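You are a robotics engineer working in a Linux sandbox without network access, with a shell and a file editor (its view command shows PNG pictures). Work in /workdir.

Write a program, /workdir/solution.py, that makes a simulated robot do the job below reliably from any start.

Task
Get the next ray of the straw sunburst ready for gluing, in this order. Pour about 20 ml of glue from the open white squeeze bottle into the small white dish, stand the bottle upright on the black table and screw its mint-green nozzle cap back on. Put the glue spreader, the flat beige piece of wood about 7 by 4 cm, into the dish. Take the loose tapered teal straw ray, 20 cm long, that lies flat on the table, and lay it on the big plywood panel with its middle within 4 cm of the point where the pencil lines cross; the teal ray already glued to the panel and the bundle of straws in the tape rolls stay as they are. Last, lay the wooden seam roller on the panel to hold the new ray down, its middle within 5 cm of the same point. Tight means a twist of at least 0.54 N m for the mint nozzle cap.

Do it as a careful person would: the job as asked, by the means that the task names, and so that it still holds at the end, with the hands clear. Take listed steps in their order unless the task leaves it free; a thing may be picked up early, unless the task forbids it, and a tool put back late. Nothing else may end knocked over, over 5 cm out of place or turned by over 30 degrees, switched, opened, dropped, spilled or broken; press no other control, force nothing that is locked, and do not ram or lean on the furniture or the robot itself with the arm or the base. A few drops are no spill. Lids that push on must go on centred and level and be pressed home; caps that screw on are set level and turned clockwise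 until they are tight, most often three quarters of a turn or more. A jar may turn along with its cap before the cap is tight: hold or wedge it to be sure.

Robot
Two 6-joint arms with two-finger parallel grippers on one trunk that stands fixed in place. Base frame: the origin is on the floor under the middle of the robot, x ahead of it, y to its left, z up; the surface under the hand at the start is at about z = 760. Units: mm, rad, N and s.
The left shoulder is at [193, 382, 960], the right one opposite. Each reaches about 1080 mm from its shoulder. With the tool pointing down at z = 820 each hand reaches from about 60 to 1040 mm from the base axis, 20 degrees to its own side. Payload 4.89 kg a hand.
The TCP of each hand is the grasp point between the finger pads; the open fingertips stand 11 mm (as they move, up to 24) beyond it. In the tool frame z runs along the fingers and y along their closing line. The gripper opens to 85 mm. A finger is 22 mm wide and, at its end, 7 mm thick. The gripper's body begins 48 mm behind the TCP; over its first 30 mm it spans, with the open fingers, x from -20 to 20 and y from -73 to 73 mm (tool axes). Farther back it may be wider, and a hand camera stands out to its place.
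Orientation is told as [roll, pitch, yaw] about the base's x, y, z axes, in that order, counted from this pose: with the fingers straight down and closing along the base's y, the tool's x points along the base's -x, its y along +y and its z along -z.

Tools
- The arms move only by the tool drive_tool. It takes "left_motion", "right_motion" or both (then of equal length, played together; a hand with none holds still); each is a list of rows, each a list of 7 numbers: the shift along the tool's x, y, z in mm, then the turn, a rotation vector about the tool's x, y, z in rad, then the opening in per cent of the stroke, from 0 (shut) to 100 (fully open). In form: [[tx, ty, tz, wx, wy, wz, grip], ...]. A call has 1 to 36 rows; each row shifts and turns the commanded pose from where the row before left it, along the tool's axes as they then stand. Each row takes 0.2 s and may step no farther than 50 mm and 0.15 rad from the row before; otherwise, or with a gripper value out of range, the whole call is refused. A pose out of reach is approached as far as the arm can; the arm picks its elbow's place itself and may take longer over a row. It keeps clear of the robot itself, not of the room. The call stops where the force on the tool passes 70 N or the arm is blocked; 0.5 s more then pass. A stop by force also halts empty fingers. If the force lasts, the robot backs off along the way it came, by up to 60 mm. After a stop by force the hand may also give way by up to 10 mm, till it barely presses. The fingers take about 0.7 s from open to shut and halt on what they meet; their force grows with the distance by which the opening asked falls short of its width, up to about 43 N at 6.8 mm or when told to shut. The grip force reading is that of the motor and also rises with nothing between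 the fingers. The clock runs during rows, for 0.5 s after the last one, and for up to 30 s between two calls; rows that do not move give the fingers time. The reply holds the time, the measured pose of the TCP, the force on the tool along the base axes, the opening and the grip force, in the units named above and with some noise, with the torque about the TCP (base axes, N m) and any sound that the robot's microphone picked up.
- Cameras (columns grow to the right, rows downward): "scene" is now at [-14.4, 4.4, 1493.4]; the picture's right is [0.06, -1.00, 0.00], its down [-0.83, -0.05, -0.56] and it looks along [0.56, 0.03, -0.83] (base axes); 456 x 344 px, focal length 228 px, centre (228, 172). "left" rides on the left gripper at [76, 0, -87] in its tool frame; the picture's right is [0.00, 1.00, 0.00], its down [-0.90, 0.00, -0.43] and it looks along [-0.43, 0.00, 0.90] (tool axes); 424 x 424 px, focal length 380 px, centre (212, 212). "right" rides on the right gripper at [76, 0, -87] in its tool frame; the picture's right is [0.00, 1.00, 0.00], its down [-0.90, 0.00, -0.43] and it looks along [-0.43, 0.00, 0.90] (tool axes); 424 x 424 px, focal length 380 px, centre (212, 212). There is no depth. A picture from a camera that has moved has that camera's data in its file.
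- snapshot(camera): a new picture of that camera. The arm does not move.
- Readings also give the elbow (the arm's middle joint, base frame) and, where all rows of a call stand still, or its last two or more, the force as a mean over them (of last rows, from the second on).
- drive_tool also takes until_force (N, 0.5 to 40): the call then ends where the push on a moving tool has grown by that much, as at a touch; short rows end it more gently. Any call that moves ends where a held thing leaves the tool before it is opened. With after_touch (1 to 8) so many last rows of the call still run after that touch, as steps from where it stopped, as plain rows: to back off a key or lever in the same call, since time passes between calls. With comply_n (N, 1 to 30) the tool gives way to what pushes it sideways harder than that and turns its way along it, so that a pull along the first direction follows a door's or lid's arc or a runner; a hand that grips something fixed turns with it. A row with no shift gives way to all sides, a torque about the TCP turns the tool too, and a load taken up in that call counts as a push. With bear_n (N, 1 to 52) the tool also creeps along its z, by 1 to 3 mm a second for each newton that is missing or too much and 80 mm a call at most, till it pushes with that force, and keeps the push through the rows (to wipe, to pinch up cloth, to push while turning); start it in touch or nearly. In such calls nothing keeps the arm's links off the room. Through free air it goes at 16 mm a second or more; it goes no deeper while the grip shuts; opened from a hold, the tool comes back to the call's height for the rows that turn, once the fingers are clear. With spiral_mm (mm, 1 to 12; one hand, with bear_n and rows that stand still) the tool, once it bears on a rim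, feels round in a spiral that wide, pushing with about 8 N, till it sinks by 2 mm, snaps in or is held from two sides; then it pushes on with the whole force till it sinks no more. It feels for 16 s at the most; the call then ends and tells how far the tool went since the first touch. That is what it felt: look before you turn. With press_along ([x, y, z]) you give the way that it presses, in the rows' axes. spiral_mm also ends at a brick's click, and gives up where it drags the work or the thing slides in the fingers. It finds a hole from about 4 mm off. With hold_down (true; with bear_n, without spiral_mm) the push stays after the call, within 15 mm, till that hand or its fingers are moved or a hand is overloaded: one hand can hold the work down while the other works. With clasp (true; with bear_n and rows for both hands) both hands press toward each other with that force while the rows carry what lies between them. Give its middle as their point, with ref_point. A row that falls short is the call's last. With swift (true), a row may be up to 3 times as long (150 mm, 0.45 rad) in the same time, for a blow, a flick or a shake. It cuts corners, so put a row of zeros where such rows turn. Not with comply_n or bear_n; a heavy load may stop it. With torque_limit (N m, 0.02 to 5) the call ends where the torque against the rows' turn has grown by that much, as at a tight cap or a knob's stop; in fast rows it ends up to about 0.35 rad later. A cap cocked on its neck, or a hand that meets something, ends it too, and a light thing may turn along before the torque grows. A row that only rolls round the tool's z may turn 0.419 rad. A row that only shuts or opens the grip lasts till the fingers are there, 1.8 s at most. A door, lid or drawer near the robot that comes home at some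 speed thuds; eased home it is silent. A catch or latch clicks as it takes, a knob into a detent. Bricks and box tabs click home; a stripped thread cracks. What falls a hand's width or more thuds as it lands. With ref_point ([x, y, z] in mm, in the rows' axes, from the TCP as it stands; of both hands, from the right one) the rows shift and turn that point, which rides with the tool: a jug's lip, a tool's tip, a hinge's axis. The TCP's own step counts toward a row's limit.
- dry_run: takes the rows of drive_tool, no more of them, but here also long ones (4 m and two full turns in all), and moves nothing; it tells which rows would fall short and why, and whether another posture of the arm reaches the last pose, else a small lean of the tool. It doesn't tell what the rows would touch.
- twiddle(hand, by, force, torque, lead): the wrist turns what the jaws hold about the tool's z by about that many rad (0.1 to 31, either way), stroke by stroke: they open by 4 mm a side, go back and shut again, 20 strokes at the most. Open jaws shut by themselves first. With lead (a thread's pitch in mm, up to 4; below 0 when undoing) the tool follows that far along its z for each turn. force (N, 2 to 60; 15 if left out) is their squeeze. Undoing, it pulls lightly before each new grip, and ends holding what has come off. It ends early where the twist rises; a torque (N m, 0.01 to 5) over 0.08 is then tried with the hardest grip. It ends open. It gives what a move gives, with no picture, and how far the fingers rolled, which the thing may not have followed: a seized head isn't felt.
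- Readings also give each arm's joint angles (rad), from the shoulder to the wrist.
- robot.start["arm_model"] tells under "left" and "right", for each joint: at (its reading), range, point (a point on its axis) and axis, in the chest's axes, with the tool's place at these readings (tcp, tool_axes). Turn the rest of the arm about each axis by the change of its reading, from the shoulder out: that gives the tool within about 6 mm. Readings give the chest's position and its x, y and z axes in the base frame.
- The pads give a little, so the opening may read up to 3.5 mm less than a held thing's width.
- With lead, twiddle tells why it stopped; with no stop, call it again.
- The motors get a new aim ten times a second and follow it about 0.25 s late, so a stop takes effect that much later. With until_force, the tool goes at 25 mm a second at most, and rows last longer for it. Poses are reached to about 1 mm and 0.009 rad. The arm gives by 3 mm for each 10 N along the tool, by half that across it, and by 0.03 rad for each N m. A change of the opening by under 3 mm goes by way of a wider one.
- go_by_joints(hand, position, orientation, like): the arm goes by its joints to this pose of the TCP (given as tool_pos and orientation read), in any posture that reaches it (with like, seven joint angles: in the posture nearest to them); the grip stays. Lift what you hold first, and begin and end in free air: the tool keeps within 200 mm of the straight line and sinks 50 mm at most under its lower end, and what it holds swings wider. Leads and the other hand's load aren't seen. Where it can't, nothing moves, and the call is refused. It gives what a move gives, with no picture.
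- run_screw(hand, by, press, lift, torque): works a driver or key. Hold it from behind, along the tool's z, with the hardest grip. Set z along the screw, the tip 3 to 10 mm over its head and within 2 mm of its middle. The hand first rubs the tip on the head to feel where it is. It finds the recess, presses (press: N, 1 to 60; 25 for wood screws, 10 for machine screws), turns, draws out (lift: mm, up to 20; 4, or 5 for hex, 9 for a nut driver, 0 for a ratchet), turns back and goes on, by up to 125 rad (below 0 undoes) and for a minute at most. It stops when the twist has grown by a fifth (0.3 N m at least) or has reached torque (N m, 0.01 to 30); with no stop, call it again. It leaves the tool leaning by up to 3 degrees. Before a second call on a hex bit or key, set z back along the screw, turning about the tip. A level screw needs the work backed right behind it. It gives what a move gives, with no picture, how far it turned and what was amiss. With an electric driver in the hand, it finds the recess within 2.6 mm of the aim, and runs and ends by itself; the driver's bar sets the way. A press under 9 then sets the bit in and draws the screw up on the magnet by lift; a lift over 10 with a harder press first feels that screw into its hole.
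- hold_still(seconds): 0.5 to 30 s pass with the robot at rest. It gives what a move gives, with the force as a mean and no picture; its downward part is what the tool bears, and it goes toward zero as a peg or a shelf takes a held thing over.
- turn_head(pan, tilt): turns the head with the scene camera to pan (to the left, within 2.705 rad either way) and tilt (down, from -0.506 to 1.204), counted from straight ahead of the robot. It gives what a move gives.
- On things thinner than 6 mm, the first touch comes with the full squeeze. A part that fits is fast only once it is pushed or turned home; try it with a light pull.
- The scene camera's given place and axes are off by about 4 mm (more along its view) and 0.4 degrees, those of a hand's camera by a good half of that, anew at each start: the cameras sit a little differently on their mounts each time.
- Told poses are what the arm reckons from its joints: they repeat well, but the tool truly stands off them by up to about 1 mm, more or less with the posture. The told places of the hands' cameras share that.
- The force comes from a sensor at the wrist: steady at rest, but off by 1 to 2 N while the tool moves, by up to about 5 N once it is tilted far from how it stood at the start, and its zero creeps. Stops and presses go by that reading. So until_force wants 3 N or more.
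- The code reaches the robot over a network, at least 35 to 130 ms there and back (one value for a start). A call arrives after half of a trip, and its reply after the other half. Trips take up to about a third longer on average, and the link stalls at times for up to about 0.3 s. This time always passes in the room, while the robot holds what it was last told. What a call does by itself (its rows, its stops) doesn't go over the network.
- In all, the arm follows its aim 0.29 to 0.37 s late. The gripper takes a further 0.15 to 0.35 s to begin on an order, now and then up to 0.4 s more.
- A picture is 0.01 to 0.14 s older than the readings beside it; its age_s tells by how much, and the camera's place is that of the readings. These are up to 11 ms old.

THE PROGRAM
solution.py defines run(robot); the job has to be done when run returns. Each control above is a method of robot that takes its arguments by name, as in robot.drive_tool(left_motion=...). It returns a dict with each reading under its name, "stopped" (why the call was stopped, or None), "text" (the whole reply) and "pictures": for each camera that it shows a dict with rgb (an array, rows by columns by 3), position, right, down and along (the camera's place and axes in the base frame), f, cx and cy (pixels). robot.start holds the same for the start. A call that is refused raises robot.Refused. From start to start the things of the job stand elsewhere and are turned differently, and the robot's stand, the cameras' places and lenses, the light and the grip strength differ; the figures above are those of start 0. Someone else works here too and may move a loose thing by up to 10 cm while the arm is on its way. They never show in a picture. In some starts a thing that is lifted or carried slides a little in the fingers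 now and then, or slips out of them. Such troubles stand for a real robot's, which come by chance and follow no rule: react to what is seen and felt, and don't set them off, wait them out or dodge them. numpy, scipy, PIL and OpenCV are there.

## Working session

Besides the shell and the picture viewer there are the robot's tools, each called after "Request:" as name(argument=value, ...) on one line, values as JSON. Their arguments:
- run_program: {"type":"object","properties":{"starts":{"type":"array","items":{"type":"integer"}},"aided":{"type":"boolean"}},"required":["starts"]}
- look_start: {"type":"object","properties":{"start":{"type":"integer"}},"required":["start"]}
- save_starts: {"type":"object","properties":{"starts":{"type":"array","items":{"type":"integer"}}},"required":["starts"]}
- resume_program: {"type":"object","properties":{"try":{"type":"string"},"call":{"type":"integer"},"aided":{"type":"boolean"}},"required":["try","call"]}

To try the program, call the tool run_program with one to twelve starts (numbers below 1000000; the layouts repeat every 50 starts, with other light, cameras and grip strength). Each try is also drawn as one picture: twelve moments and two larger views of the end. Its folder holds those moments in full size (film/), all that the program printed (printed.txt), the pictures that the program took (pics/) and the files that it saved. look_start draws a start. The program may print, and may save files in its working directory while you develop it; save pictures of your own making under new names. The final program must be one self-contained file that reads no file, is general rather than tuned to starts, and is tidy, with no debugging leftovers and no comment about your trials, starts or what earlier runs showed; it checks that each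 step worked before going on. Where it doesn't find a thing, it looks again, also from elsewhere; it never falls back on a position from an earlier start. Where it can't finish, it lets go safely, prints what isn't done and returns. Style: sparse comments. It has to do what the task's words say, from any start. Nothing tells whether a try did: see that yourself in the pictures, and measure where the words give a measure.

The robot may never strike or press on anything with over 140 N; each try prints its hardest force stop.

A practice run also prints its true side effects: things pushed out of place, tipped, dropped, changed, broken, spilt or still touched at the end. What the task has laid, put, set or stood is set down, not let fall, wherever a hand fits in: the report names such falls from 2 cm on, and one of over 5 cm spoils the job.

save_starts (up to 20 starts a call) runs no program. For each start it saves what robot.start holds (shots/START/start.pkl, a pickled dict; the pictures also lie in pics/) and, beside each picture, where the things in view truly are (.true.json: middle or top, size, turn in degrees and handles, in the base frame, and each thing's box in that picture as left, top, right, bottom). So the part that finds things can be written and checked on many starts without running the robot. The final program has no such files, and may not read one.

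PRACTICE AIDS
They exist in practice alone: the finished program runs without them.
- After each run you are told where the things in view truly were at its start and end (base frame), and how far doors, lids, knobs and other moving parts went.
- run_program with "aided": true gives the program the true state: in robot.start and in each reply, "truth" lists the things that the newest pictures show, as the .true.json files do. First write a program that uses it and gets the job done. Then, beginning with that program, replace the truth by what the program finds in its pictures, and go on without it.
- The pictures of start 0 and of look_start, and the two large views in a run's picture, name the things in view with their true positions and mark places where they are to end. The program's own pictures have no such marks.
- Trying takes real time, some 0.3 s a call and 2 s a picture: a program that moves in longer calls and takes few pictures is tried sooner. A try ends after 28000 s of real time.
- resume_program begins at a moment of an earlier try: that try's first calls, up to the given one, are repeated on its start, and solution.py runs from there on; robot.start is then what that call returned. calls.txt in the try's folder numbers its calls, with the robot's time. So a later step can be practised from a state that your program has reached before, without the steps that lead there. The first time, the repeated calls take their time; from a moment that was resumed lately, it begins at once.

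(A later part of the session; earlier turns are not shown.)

```bash
cd /workdir && wc -l src/*.py && cat src/f_flat.py
```

```text
  124 src/a_geom.py
  313 src/b_see.py
  128 src/c_hand.py
  188 src/d_bench.py
  314 src/e_glue.py
  305 src/f_flat.py
   29 src/g_run.py
 1401 total


HOVER = 120.0
OVERHANG = 42.0
EDGE_REACH = (-170.0, -95.0)  # the stretch of the table's edge where the right hand can lie flat
IN_DISH = 28.0
SPREADER_ROOM = [box(-38, 38, 20), box(-14, 14, 43)]  # with the open fingers beside it
RELEASE_HEIGHT = 23.0  # of the spreader's top; the fingertips stay just out of the glue


class Pinch:
    """How a flat thing is gripped from above."""

    def __init__(self, along, height, gap, opening, widths, length, rolls):
        self.along, self.height, self.gap, self.opening = along, height, gap, opening
        self.widths, self.rolls = widths, deg(rolls)
        self.load = [((x, 0, 15), 15) for x in np.linspace(-length, length, 4)]

    def pose(self, xy, angle, flip, lean, roll):
        R = tool(angle + flip, lean, roll)
        point = at(xy, TABLE + self.height) + self.along * heading(angle)
        return point + R[:, 2] * (TABLE + tip_depth(R, self.opening) - point[2]) / R[2, 2], R


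PINCHES = {'spreader': Pinch(0, 2, 0.3, 48, (27, 36), 30, [0]),
           'roller': Pinch(-8, 13, 1.5, 42, (17, 29), 75, [0, 7, -7, 14, -14])}


def ray_pose(point, angle, roll):
    """The right hand with its pads on the ray's faces; at a right angle of roll the ray lies flat."""
    R = tool(angle, deg(20), -roll)
    return point - 17 * R[:, 2], R


def ray_press(xy, angle, level=TABLE):
    """Where to press on the ray to slide it."""
    return at(xy, level) - 25 * heading(angle)


def drag(hand, start, end, spin=0.0):
    """Presses the shut fingertips on a flat thing at start and slides it to end, turning it by spin."""
    R = hand.pose()[1]
    hand.asked = 0
    hand.go((start + 45 * UP, R), step=15)
    hand.feel(-35 * UP)
    hand.drive(hand.steps([(at(end, hand.pose()[0][2]), turn('z', spin) @ R)], 7, 0.05), bear_n=4)
    hand.shift(25 * UP, step=12)


class Layout:
    """The spreader, the ray and the roller."""

    def __init__(self, bench):
        self.bench = bench
        self.cross = self.laid = None

    def plan_pinch(self, name, goals, failed):
        """The hand, its tilt and the goal that leave most room and tilt least."""
        bench, pinch = self.bench, PINCHES[name]

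        @functools.cache
        def strain(hand, tilt, goal):
            p, R = pinch.pose(*(bench.places[name] if goal is None else goals[goal]), *tilt)
            return bench.strain(hand, [(p, R), (p + 45 * UP, R), (p - HOVER * R[:, 2], R)],
                                but=['dish'] if goal is not None else [])

        def cost(option):
            hand, tilt, goal = option
            start = strain(hand, tilt, None) + 60 * abs(tilt[1]) + 250 * abs(tilt[2]) + 15 * (hand is bench.right)
            start += 40 * sum((hand, tilt) == grip and norm(xy - bench.places[name][0]) < 15 for xy, grip in failed)
            return start + strain(hand, tilt, goal) + 0.1 * goal if np.isfinite(start) else start

        tilts = itertools.product((0, np.pi), deg([0, 12, -12, 24, -24, 36, -36]), pinch.rolls)
        hand, tilt, goal = cheapest(list(itertools.product(bench.hands.values(), tilts, range(len(goals)))),
                                    cost, f'move the {name}')
        return hand, tilt, goals[goal]

    def pick_up(self, name, goals):
        """Pinches a flat thing from above; returns the hand, its tilt and the goal."""
        bench, pinch, failed = self.bench, PINCHES[name], []
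        for _ in range(5):
            xy, angle = bench.find(name)
            bench.map_tall_things()
            hand, tilt, goal = self.plan_pinch(name, goals, failed)
            failed.append((xy, (hand, tilt)))
            p, R = pinch.pose(xy, angle, *tilt)
            bench.take_turn(hand.name).asked = STROKE
            bench.approach(hand, p - HOVER * R[:, 2], R)
            score, now, facing = bench.match(name, hand.look(), xy, 36, angle)
            if abs(tilt[1]) > deg(15):
                # A slanting view tells little about the place along the thing.
                along = heading(facing)[:2]
                now = now + np.clip((xy - now) @ along, -28, 28) * along
            if score < 0.8 * SHAPES[name].enough or norm(now - xy) > 15 or abs(facing - angle) > deg(10):
                continue
            p, R = pinch.pose(now, facing, *tilt)
            hand.asked = pinch.opening
            hand.go((p + 35 * UP, R))
            hand.feel(-50 * UP)
            if -3.5 < hand.pose()[0][2] - p[2] < PANEL_TOP - TABLE + 3.5:
                hand.shift((pinch.gap + max(tip_depth(R, pinch.widths[0]) - tip_depth(R, pinch.opening), 0)) * UP)
                if hand.take(*pinch.widths):
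                    hand.shift(42 * UP, step=12)
                    return hand, tilt, goal
                hand.release(pinch.opening)
            hand.go((p + 45 * UP, R), (p - HOVER * R[:, 2], R))
        raise Trouble(f'the {name} could not be picked up')

    @contextlib.contextmanager
    def following(self, hand, name):
        """Moves a held thing's known place along with the hand, in case it slips out on the way."""
        (xy, angle), (p0, R0) = self.bench.places[name], hand.pose()
        try:
            yield
        finally:
            p, R = hand.pose()
            self.bench.places[name] = (p + R @ R0.T @ (at(xy, TABLE) - p0))[:2], bearing(R @ R0.T @ heading(angle))

    def bring(self, name, goals):
        """Picks a flat thing up and holds it over one of the goals; returns the hand and that goal."""
        hand, tilt, goal = self.pick_up(name, goals)
        p, R = PINCHES[name].pose(*goal, *tilt)
        with self.following(hand, name):
            self.bench.carry(hand, p + 45 * UP, R, PINCHES[name].load, ['dish'] if name == 'spreader' else [])
        return hand, goal

    def leave(self, hand, name, goal):
        if not hand.holds():
            raise Trouble(f'the {name} slipped out')
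        self.bench.places[name] = goal
        hand.release(PINCHES[name].opening - 4)
        p, R = hand.pose()
        hand.go((p + 45 * UP, R), (p + 45 * UP - 70 * R[:, 2], R), step=20)

    def clear_spreader(self, dish):
        """Frees a spreader that lies on the dish's rim or too near it; False if it is in the dish."""
        bench, hand = self.bench, self.bench.take_turn('left')
        for _ in range(5):
            view = bench.look_at(hand, dish, 260)
            found = spreader_by_dish(view, dish)
            if found is None:
                return 'spreader' not in bench.places or norm(bench.places['spreader'][0] - dish) > IN_DISH
            xy, angle = bench.places['spreader'] = found
            if norm(xy - dish) < IN_DISH:
                return False
            if min(distance_to(part, xy, angle, dish) for part in SPREADER_ROOM) > DISH_RADIUS:
                return True
            out = bearing(xy - dish)
            far = at(xy, TABLE) + turn('z', angle) @ np.clip(60 * heading(out - angle), (-22, -6, 0), (22, 6, 0))
            bench.map_tall_things()
            R = tool(cheapest([out, out + np.pi], lambda yaw: bench.strain(
                hand, [(far + 30 * UP, tool(yaw))], but=['dish']), 'reach the spreader'))
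            hand.asked = 0
            bench.approach(hand, far + HOVER * UP, R)
            if norm(xy - dish) < DISH_RADIUS:
                # Pressing on the rim would tip the dish, so the spreader is nudged in from the side.
                over = at(dish, TABLE + DISH_HEIGHT + 1.5 + fingertip(0))
                hand.go((over + 105 * heading(out), R), step=20)
                hand.feel(-58 * heading(out))
                hand.shift(30 * UP)
                bench.places['spreader'] = dish, angle
                continue
            grid = plane(xy, 120, 4.0)(TABLE)
            room = bench.bare_room([view], grid)
            way = max((heading(out + a) for a in deg([0, 30, -30, 60, -60])),
                      key=lambda way: min(look_up(room, grid, xy + [75 * way[:2]])[0], 40))
            drag(hand, far + 8 * UP, far + 50 * way)
            bench.places['spreader'] = xy + 50 * way[:2], angle
        raise Trouble("the spreader could not be got off the dish's rim")

    def place_spreader(self):
        bench = self.bench
        dish = bench.find('dish')[0]
        if not self.clear_spreader(dish):
            return
        hand, goal = self.bring('spreader', [(dish, angle) for angle in deg(np.arange(0, 360, 30))])
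        # Rim and spreader are measured in one picture, so the camera's own error drops out.
        view, (p, R) = hand.look(), hand.pose()
        angle, top = bearing(-R[:, 0]), at(dish, TABLE + 3.7 + p[2] - hand.taken_at[0][2])
        middle, share = fit_rim(view, dish, angle + np.pi, 3)
        if share < 0.55:
            raise Trouble('the dish is gone from its place')
        hand.shift(at(middle - held_spreader(view, top, angle), TABLE + RELEASE_HEIGHT - top[2]), step=8)
        self.leave(hand, 'spreader', goal)
        found = spreader_by_dish(bench.look_at(hand, dish, 260), dish)
        if found is not None and norm(found[0] - dish) > IN_DISH:
            raise Trouble('the spreader does not lie in the dish')

    def cross_lines(self):
        """Finds the pencil cross and the heading for the new ray, which keeps it off the glued one."""
        bench = self.bench
        for swing in (0, 1, -1):
            view = bench.look_at(bench.take_turn('right'), bench.panel[0], 200, swing)
            self.cross = pencil_cross(view, *bench.panel)
            if self.cross is not None:
                break
        else:
            self.cross = bench.panel[0]
        grid = plane(self.cross, 70, 2.0)(PANEL_TOP)
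        glued = (grid[view.surely('bluer', grid) > 0.5][:, :2] - self.cross).sum(0)
        angle = wrap(2 * bench.panel[1]) / 2
        aside = heading(angle + np.pi / 2)[:2]
        return self.cross - 17 * np.copysign(1, aside @ glued) * aside, angle

    def clear_ray(self):
        """Lays the roller aside if it lies on the ray or in its way to the table's edge; returns the ray's place."""
        bench = self.bench
        for _ in range(4):
            roller, ray = bench.find('roller'), bench.find('ray')
            tip = ray[0] + 100 * heading(ray[1])[:2]
            line = np.linspace(tip, (bench.edge, np.clip(ray[0][1], *EDGE_REACH)), 30)
            if min(distance_to(part, *roller, line).min() for part in ROLLER_OUTLINE) > 25:
                return ray
            views = [bench.look_at(bench.right, ray[0] + shift) for shift in ((60, -100), (150, 120))]
            grid = plane(ray[0] + (100, 0), 300, 4.0)(TABLE)
            room, spots = bench.bare_room(views, grid), []
            for xy, angle in itertools.product(grid[::4, ::4, :2].reshape(-1, 2), deg(np.arange(0, 180, 22.5))):
                body = xy + np.linspace(-72, 72, 7)[:, None] * heading(angle)[:2]
                free = look_up(room, grid, body).min()
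                if free > 28 and body[:, 0].min() > bench.edge + 110 and norm(body[:, None] - line, axis=2).min() > 70:
                    spots.append((0.1 * norm(xy - bench.panel[0]) - min(free, 45), xy, angle))
            spots.sort(key=lambda spot: spot[0])
            hand, goal = self.bring('roller', [(xy, a + flip) for _, xy, a in spots[:15] for flip in (0, np.pi)])
            hand.feel(-55 * UP, force=3.5)
            self.leave(hand, 'roller', goal)
        raise Trouble('the roller could not be moved off the ray')

    def slide_ray_out(self):
        """Slides the ray till its wide end juts over the table's edge; returns its place."""
        bench, hand = self.bench, self.bench.take_turn('right')
        xy, angle = bench.places['ray']
        for _ in range(6):
            angle = wrap(angle)
            hand.asked = STROKE
            bench.approach(hand, ray_press(xy, angle) + HOVER * UP, tool(np.clip(angle, -1, 2)))
            score, now, facing = bench.match('ray', hand.look(), xy, 30, angle)
            if score < 0.7 * SHAPES['ray'].enough or norm(now - xy) > 25:
                xy, angle = bench.find('ray', hand)
                continue
            lane = np.clip(now[1], *EDGE_REACH)
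            if abs(now[0] - 100 - bench.edge + OVERHANG) < 8 and abs(now[1] - lane) < 15 and abs(facing) < deg(5):
                return now, facing
            spin = np.clip(deg(1) - facing, -1, 1)
            angle = facing + spin
            xy = np.array([bench.edge - OVERHANG + 100, lane]) if abs(angle) < 0.1 else now
            drag(hand, ray_press(now, facing), ray_press(xy, angle), spin)
            bench.places['ray'] = xy, angle
        raise Trouble("the ray could not be slid to the table's edge")

    def move_ray(self):
        """Takes the ray by its jutting end and lays it on the panel."""
        bench, hand = self.bench, self.bench.right
        xy, angle = bench.places['ray'] = self.slide_ray_out()
        point = at(xy, TABLE) - 84 * heading(angle)
        p, R = ray_pose(point, angle, deg(90))
        hand.asked = 30
        hand.travel((p - 42 * R[:, 2] + 130 * UP, R))
        hand.go((p - 42 * R[:, 2], R), step=25)
        hand.go((p, R), step=14)
        if not hand.take(0.3, 3):
            raise Trouble('the ray was not gripped')
        with self.following(hand, 'ray'):
            # On edge, the ray carries its own weight without bending.
            hand.go(*(ray_pose(point + 6 * UP, angle, roll) for roll in deg([80, 65, 50, 35, 20, 8])), angle=0.07)
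            hand.shift(55 * UP, step=10)
            middle, angle = self.laid
            point = at(middle, PANEL_TOP) - 84 * heading(angle)
            p, R = ray_pose(point + 50 * UP, angle, deg(8))
            bench.map_tall_things()
            bench.carry(hand, p, R, [(R.T @ (point + 50 * UP + u * heading(angle) - p), 8) for u in (60, 120, 180)])
            hand.go(ray_pose(point + 22 * UP, angle, deg(25)), step=10, angle=0.07)
            hand.feel(-25 * UP, force=3.5, step=3)
        hand.release(14)
        hand.shift(-50 * hand.pose()[1][:, 2], step=10)

    def lay_ray(self):
        bench, hand = self.bench, self.bench.right
        if self.cross is None:
            self.laid = self.cross_lines()
        if distance_to(PANEL_OUTLINE, *bench.panel, ray_press(*self.clear_ray())) > -10:
            self.move_ray()
        for _ in range(4):
            near = bench.places['ray'][0]
            score, xy, angle = ON_PANEL['ray'].match(bench.look_at(bench.take_turn(hand.name), near, 200), near, 50)
            seen, hand = score >= ON_PANEL['ray'].enough, bench.left
            if seen and norm(xy - self.cross) < 30:
                self.laid = xy, angle
                return
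            if seen:
                start = ray_press(xy, angle, PANEL_TOP)
                bench.approach(bench.take_turn('left'), start + HOVER * UP, tool(self.laid[1]))
                drag(hand, start, ray_press(*self.laid), np.clip(wrap(self.laid[1] - angle), -1, 1))
                bench.places['ray'] = self.laid
        raise Trouble('the ray does not lie at the cross')

    def lay_roller(self):
        xy, angle = self.laid
        along = heading(angle)[:2]
        middle = xy + ((self.cross - xy) @ along) * along
        hand, goal = self.bring('roller', [(middle, angle), (middle, angle + np.pi)])
        hand.feel(-55 * UP, force=3.5)
        self.leave(hand, 'roller', goal)
        score, xy, _ = ON_PANEL['roller'].match(self.bench.look_at(hand, self.cross, 200), middle, 45)
        if score < ON_PANEL['roller'].enough or norm(xy - self.cross) > 42:
            raise Trouble('the roller does not lie at the cross')
```

```bash
cd /workdir && cat src/b_see.py
```

```text
class View:
    """A hand camera's picture, sorted into colours against the black table."""

    def __init__(self, picture, opening):
        self.origin = np.array(picture['position'], float)
        self.axes = np.array([picture[k] for k in ('right', 'down', 'along')], float)
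        self.f, self.middle = picture['f'], np.array([picture['cx'], picture['cy']])
        self.rgb = np.asarray(picture['rgb'], np.float32)
        self.grey = self.rgb.mean(2)
        self.seen = self.past_fingers(self.grey.shape, opening)
        r, g, b = np.moveaxis(cv2.GaussianBlur(self.rgb, (0, 0), 0.8), 2, 0)
        value, least = np.maximum(np.maximum(r, g), b), np.minimum(np.minimum(r, g), b)
        split = cv2.threshold(value[self.seen].astype(np.uint8), 0, 1, cv2.THRESH_OTSU)[0]
        table = np.percentile(value[self.seen & (value <= split)], 60)
        bright = value > min(1.5 * table + 75, 190)
        self.masks = {
            'thing': (value > 1.8 * table + 25) | (value - least > 0.4 * table + 14) | (g > 1.35 * r + 5),
            'white': bright & (r < 1.25 * b) & (g < 1.12 * r) & (b < 1.2 * r),
            'mint': (g > 1.05 * r + 6) & (b > 1.03 * r) & (g > 0.97 * b) & (g > table + 20),
            'teal': (b > 1.2 * r + 7) & (b > 0.97 * g) & ((b > table + 10) | (g > 1.5 * r + 8)),
            'beige': bright & (r > 0.98 * b) & (r < 1.75 * b) & (r > 0.97 * g),
            'wood': (r > 1.3 * b + 12) & (r > 1.08 * g) & (r < 1.9 * g) & (r > table + 18),
        }
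        self.masks['wood'] |= ndimage.binary_closing(self.masks['wood'], iterations=4) & self.masks['thing']
        light = self.seen & (value > split)
        self.tint = (b + 20) / (r + 20)
        self.tint /= np.median(self.tint[light])
        black = (value < 0.3 * np.median(value[light])) & (g < 1.35 * r + 5)
        self.masks.update({'teal or beige': self.masks['teal'] | self.masks['beige'],
                           'bluer': (self.tint > 1.16) & ~black, 'yellower': self.tint < 0.87})

    def past_fingers(self, shape, opening):
        seen = np.ones(shape, np.uint8)
        half, tip = opening / 2, fingertip(opening)
        outline = [(half - 1, tip + 1), (half + 9, tip + 1), (half + 32, -48), (half - 2, -48)]
        axes = np.array([[0, 1, 0], [-0.903, 0, -0.43], [-0.43, 0, 0.903]])
        for side in (-1, 1):
            d = (np.array([(x, side * y, z) for x in (-12, 12) for y, z in outline]) - CAMERA_AT) @ axes.T
            corners = self.middle + self.f * d[:, :2] / d[:, 2:]
            cv2.fillConvexPoly(seen, cv2.convexHull(corners.astype(np.int32)), 0)
        return seen > 0

    def sample(self, image, points, outside=0.0):
        d = (points - self.origin) @ self.axes.T
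        uv = (self.middle - 0.5 + self.f * d[..., :2] / np.maximum(d[..., 2:], 1)).astype(np.float32)
        return cv2.remap(image.astype(np.float32), uv[..., 0], uv[..., 1], cv2.INTER_LINEAR,
                         borderValue=outside)

    def surely(self, colour, points):
        return self.sample(self.masks[colour] & self.seen, points)

    def maybe(self, colour, points):
        return self.sample(self.masks[colour] | ~self.seen, points, 1.0)

    def aim(self):
        """Where the picture's middle meets the table."""
        return (self.origin + self.axes[2] * (TABLE - self.origin[2]) / self.axes[2, 2])[:2]


class Mosaic:
    """Several views taken together, for a flat thing too big for one."""

    def __init__(self, views):
        self.views = views

    def surely(self, colour, points):
        return np.max([view.surely(colour, points) for view in self.views], axis=0)

    def maybe(self, colour, points):
        return np.min([view.maybe(colour, points) for view in self.views], axis=0)


def plane(centre, half, step):
    """A function that gives a square grid of points at any height."""
    offsets = np.arange(-int(half / step), int(half / step) + 1) * step
    x, y = np.meshgrid(centre[0] + offsets, centre[1] + offsets, indexing='ij')
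    return lambda z: np.dstack([x, y, np.full_like(x, z)])


def look_up(values, grid, points):
    """The values of a square grid's cells nearest to the points."""
    cells = (points - grid[0, 0, :2]) / norm(grid[1, 0] - grid[0, 0])
    return ndimage.map_coordinates(values, cells.T, order=0, mode='nearest')


def box(u0, u1, half, taper=0.0, aside=0.0):
    return lambda u, v: np.maximum(np.maximum(u0 - u, u - u1), abs(v - aside) - half + taper * u)


def disc(radius):
    return lambda u, v: np.hypot(u, v) - radius


class Shape:
    """Outlines as signed distances: the colour is wanted inside each and not in a band round it."""

    def __init__(self, colour, height, parts, size, period, enough, step=3.0, band=(3, 9), foil=None, strict=1):
        self.colour, self.z, self.parts, self.size = colour, TABLE + height, parts, size
        self.period, self.enough, self.step, self.band = period, enough, step, band
        self.foil, self.strict = foil or colour, strict

    def kernels(self, step, angle):
        grid = plane((0, 0), self.size + self.band[1], step)(0)
        distances = [part(grid @ heading(angle), grid @ heading(angle + np.pi / 2)) for part in self.parts]
        nearest = np.min(distances, axis=0)
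        for d in distances:
            inner = np.clip(0.5 - d / step, 0, 1)
            outer = np.clip(0.5 + np.minimum(nearest - self.band[0], self.band[1] - d) / step, 0, 1)
            yield [(k / k.sum()).astype(np.float32) for k in (inner, outer)]

    def scores(self, view, grid, step, angles):
        inside, outside = view.surely(self.colour, grid(self.z)), self.strict * view.maybe(self.foil, grid(self.z))
        for angle in angles:
            yield np.min([cv2.filter2D(inside, -1, inner) - cv2.filter2D(outside, -1, outer)
                          for inner, outer in self.kernels(step, angle)], axis=0)

    def best(self, view, centre, half, step, angles):
        edge = int((self.size + self.band[1]) / step)
        grid = plane(centre, half + edge * step, step)
        found = (-np.inf, None, None)
        for angle, score in zip(angles, self.scores(view, grid, step, angles)):
            score = ndimage.gaussian_filter(score, 0.7)[edge:-edge, edge:-edge]
            if score.max() > found[0]:
                i, j = np.add(np.unravel_index(score.argmax(), score.shape), edge)
                found = (score.max(), grid(0)[i, j, :2], angle)
        return found

    def match(self, view, near=None, within=420, facing=None):
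        """(score, middle, heading) of the best match."""
        near = view.aim() if near is None else near
        pitch = 1.6 * self.step / self.size
        angles = np.arange(0, self.period, pitch) if self.period else [0.0]
        if facing is not None:
            angles = facing + np.arange(-0.35, 0.35, pitch)
        _, xy, angle = self.best(view, near, within, self.step, angles)
        angles = angle + pitch * np.linspace(-1, 1, 9) if self.period else [0.0]
        return self.best(view, xy, 3 * self.step, self.step / 3, angles)


class Mouth(Shape):
    """The bottle's mouth: a thin white ring round a darker hole."""

    def scores(self, view, grid, step, angles):
        points, score = grid(self.z), 0
        white = view.grey * (view.seen & ~view.masks['mint'] & ~view.masks['wood'])
        for angle in np.linspace(0, 2 * np.pi, 20, endpoint=False):
            ring = view.sample(white, points + 16.1 * heading(angle))
            for radius, weight in ((12.5, 0.7), (20, 0.3)):
                beside = view.sample(view.grey, points + radius * heading(angle))
                score = score + weight * np.clip(4 * (ring - beside) / (ring + 40), -1, 1)
        yield score / 20


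RAY_OUTLINE = [box(-100, 100, 2.6, 0.02)]
# The wheel's two sides count by themselves, which tells the roller from other tools' handles.
ROLLER_OUTLINE = [box(-72, 35, 12), box(49, 80, 19), box(51, 78, 3.5, aside=15.5), box(51, 78, 3.5, aside=-15.5)]
SHAPES = {
    'bottle': Mouth('white', BOTTLE_HEIGHT, None, 1, 0, 0.58, 1.5),
    'dish': Shape('white', 24, [disc(DISH_RADIUS)], 47, 0, 0.72, 2.0),
    'cap': Shape('mint', 15, [disc(CAP_RADIUS)], 22, 0, 0.72, 2.0),
    'spreader': Shape('beige', 3, [box(-34, 34, 16)], 38, np.pi, 0.78),
    'roller': Shape('wood', 14, ROLLER_OUTLINE, 82, 2 * np.pi, 0.62, 4.0, (5, 11)),
    'ray': Shape('teal', 0, RAY_OUTLINE, 101, 2 * np.pi, 0.5, foil='teal or beige', strict=2),
}
PANEL_OUTLINE = box(-201, 201, 125)
PANEL = Shape('beige', 9, [PANEL_OUTLINE], 237, np.pi, 0.5, 7.0, (5, 25))
ON_PANEL = {'ray': Shape('bluer', 9, RAY_OUTLINE, 101, 2 * np.pi, 0.4),
            'roller': Shape('yellower', 23, ROLLER_OUTLINE, 82, 2 * np.pi, 0.4, 4.0, (7, 13))}


def distance_to(outline, middle, angle, points):
    offset = points[..., :2] - middle
    return outline(offset @ heading(angle)[:2], offset @ heading(angle + np.pi / 2)[:2])


def pencil_cross(view, middle, angle):
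    """Where the two pencilled diagonals meet, near the panel's middle; None if they don't show."""
    along, aside = np.arange(-110, 110, 1.0), np.arange(-30, 30, 0.5)
    normals, offsets = [], []
    for diagonal in (angle + np.arctan2(125, 201), angle - np.arctan2(125, 201)):
        lines = []
        for a in diagonal + deg(np.arange(-4, 4.1, 0.5)):
            points = at(middle, PANEL_TOP) + along[:, None, None] * heading(a) \
                + aside[:, None] * heading(a + np.pi / 2)
            ridge = ndimage.gaussian_filter1d(view.sample(view.grey, points), 2, axis=1, order=2)
            ridge = np.clip(ridge, -0.4, 0.4) * (view.sample(view.seen, points) > 0.99)
            profile = ridge.mean(0)[8:-8]
            lines.append((profile.max(), aside[8 + profile.argmax()], a))
        strength, offset, a = max(lines)
        if strength < 0.08:
            return None
        normals.append(heading(a + np.pi / 2)[:2])
        offsets.append(offset)
    return middle + np.linalg.solve(normals, offsets)


def spokes(middle, radii, heights, angles):
    """Points on a surface of revolution, one row for each angle."""
    return np.dstack([middle[0] + np.outer(np.cos(angles), radii), middle[1] + np.outer(np.sin(angles), radii),
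                      np.broadcast_to(heights, (len(angles), len(radii)))])


def fit_rim(view, near, facing, radius_play):
    """The dish's middle from the arc of its rim toward a heading, and the share of that arc that shows."""
    angles, circle = facing + deg(np.arange(-99, 100, 3)), np.append(near, DISH_RADIUS)
    for play in (9, 2.5):
        points = spokes(circle, circle[2] + np.arange(-play, play, 0.1), TABLE + DISH_HEIGHT, angles)
        fall = -ndimage.gaussian_filter1d(view.sample(view.grey, points), 4, axis=1, order=1)
        edge = points[np.arange(len(angles)), fall.argmax(1), :2]
        fit = least_squares(lambda c: norm(edge - c[:2], axis=1) - c[2], circle, loss='cauchy', f_scale=0.5,
                            bounds=np.array([-1, 1])[:, None] * (np.inf, np.inf, radius_play) + (0, 0, DISH_RADIUS))
        circle = fit.x
    return circle[:2], np.mean((abs(fit.fun) < 0.8) & (fall.max(1) > 0.8))


def spreader_by_dish(view, dish, near):
    """The place of a spreader in or against the dish, told from it by its tint; None if none shows."""
    white = np.percentile(view.sample(view.tint, plane(dish, 25, 2.0)(TABLE + 20)), 75)
    grid = plane(dish, 170, 2.0)(TABLE + 8)
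    tan = view.sample(view.masks['beige'] & view.seen & (view.tint < 0.91 * white), grid) > 0.5
    labels, count = ndimage.label(ndimage.binary_opening(tan, np.ones((3, 3))))
    patches = [grid[labels == label + 1][:, :2] for label in range(count)]
    patches = [points for points in patches if 80 < len(points) < 900 and norm(points.mean(0) - near) < 75]
    if not patches:
        return None
    points = max(patches, key=len)
    return points.mean(0), bearing(np.linalg.eigh(np.cov(points.T))[1][:, 1])


def held_spreader(view, top, angle):
    """The middle of the spreader in the fingers, from its ends and the sides of its near half."""
    tint = np.log((view.rgb[..., 0] + 12) / (view.rgb[..., 2] + 12))

    def off_centre(line, direction, half):
        out = half + np.arange(-9, 9, 0.1)
        edges = [ndimage.gaussian_filter1d(view.sample(tint, line[:, None] + out[:, None] * way).mean(0), 5, order=1)
                 for way in (direction, -direction)]
        first, second = (out[edge.argmin()] for edge in edges)
        return direction * (first - second) / 2 if abs(first + second - 2 * half) < 7 else 0

    along, aside, spread = heading(angle), heading(angle + np.pi / 2), np.linspace(-6, 6, 13)[:, None]
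    return (top + off_centre(top + spread * aside, along, 34) + off_centre(top + (spread - 24) * along, aside, 16))[:2]


def glue_in_dish(view, near):
    """The dish's middle and its content in ml, from the glue's edge on the far wall; None where unseen."""
    far = bearing(near - view.origin[:2])
    middle, share = fit_rim(view, near, far, 0.01)
    if share < 0.45:
        return None, None
    heights = np.arange(7, 23, 0.1)
    radii = DISH_FOOT + DISH_FLARE * heights
    wall = view.sample(np.log1p(view.grey), spokes(middle, radii, TABLE + heights, far + deg(np.arange(-42, 54))))
    fall = -ndimage.gaussian_filter1d(wall.reshape(8, 12, -1).mean(1), 4, axis=1, order=1)
    # The topmost clear edge counts; a lower one is the border of the wall's shadow on the glue.
    least = np.maximum(0.35 * fall.max(1, keepdims=True), max(0.35 * np.median(fall.max(1)), 0.004))
    edges = (fall == ndimage.maximum_filter1d(fall, 9, axis=1)) & (fall > least)
    if edges.any(1).sum() < 3:
        return middle, None
    radius = np.median((edges * radii).max(1)[edges.any(1)])
    return middle, np.pi * (radius ** 3 - DISH_FOOT ** 3) / (3000 * DISH_FLARE)


class Space:
    """Where tall things may stand: bulky columns that no picture has shown to be bare table."""
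    STEP = 15.0

    def __init__(self):
        self.corner = np.array([350, -550, TABLE + 35])
        self.points = self.corner + self.STEP * np.moveaxis(np.indices((56, 112, 16)), 0, -1)
        self.free = np.zeros(self.points.shape[:3], bool)
        self.sighted = np.zeros_like(self.free)
        self.clearance = None

    def carve(self, view):
        # Small dark patches may be the inside of a hollow thing.
        patches = ndimage.label(view.seen & ~ndimage.binary_dilation(view.masks['thing'], iterations=3))[0]
        areas = np.bincount(patches.ravel()) * ((view.origin[2] - TABLE) / view.f) ** 2
        points = self.points.reshape(len(self.points), -1, 3)
        self.free |= view.sample((patches > 0) & (areas[patches] > 15000), points).reshape(self.free.shape) > 0.5
        self.sighted |= view.sample(view.seen, points).reshape(self.free.shape) > 0.5

    def update(self, panel, known):
        hull = ~self.free & self.sighted[..., :1] & (distance_to(PANEL_OUTLINE, *panel, self.points) > 15)
        away = np.min([norm(self.points[..., :2] - xy, axis=-1) for xy in known], axis=0, initial=np.inf)
        solid = np.logical_and.accumulate(hull & (away > 65), axis=2)
        solid = ndimage.binary_opening(solid, (norm(plane((0, 0), 2, 1)(0), axis=2) < 2.3)[..., None])
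        # What is tall may overhang its foot.
        tall = np.broadcast_to(solid[..., 6:7], solid.shape)
        tall = ndimage.binary_dilation(tall, np.ones((3, 3, 1)), iterations=4, mask=hull & self.sighted & (away > 25))
        solid |= np.logical_or.accumulate(tall[..., ::-1], axis=2)[..., ::-1]
        self.clearance = ndimage.distance_transform_edt(~solid) * self.STEP

    def crowding(self, hand, p, R, load, posts):
        """How deep the arm and its load (balls in the tool frame) come into tall things and posts."""
        found = posture(hand, p, R)
        if found is None:
            return np.inf
        balls = [(p + R @ offset, radius) for offset, radius in HAND_BALLS + list(load)]
        points, radii = map(np.array, zip(*balls, *((point, 55) for point in found[1])))
        cells = (points - self.corner) / self.STEP
        room = ndimage.map_coordinates(self.clearance, cells.T, order=1, mode='nearest')
        room += self.STEP * np.maximum(cells[:, 2] - self.free.shape[2], 0)
        for xy, radius, height in posts:
            beside, above = norm(points[:, :2] - xy, axis=1) - radius, points[:, 2] - TABLE - height
            room = np.minimum(room, np.hypot(np.maximum(beside, 0), np.maximum(above, 0)))
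        return np.maximum(radii + 15 - room, 0).sum()


HAND_BALLS = [((0, 0, 0), 25), ((0, 42, -55), 25), ((0, -42, -55), 25), (CAMERA_AT, 30),
              ((-45, 0, -100), 28), ((0, 0, -120), 42), ((0, 0, -180), 42), ((0, 0, -242), 50)]
```

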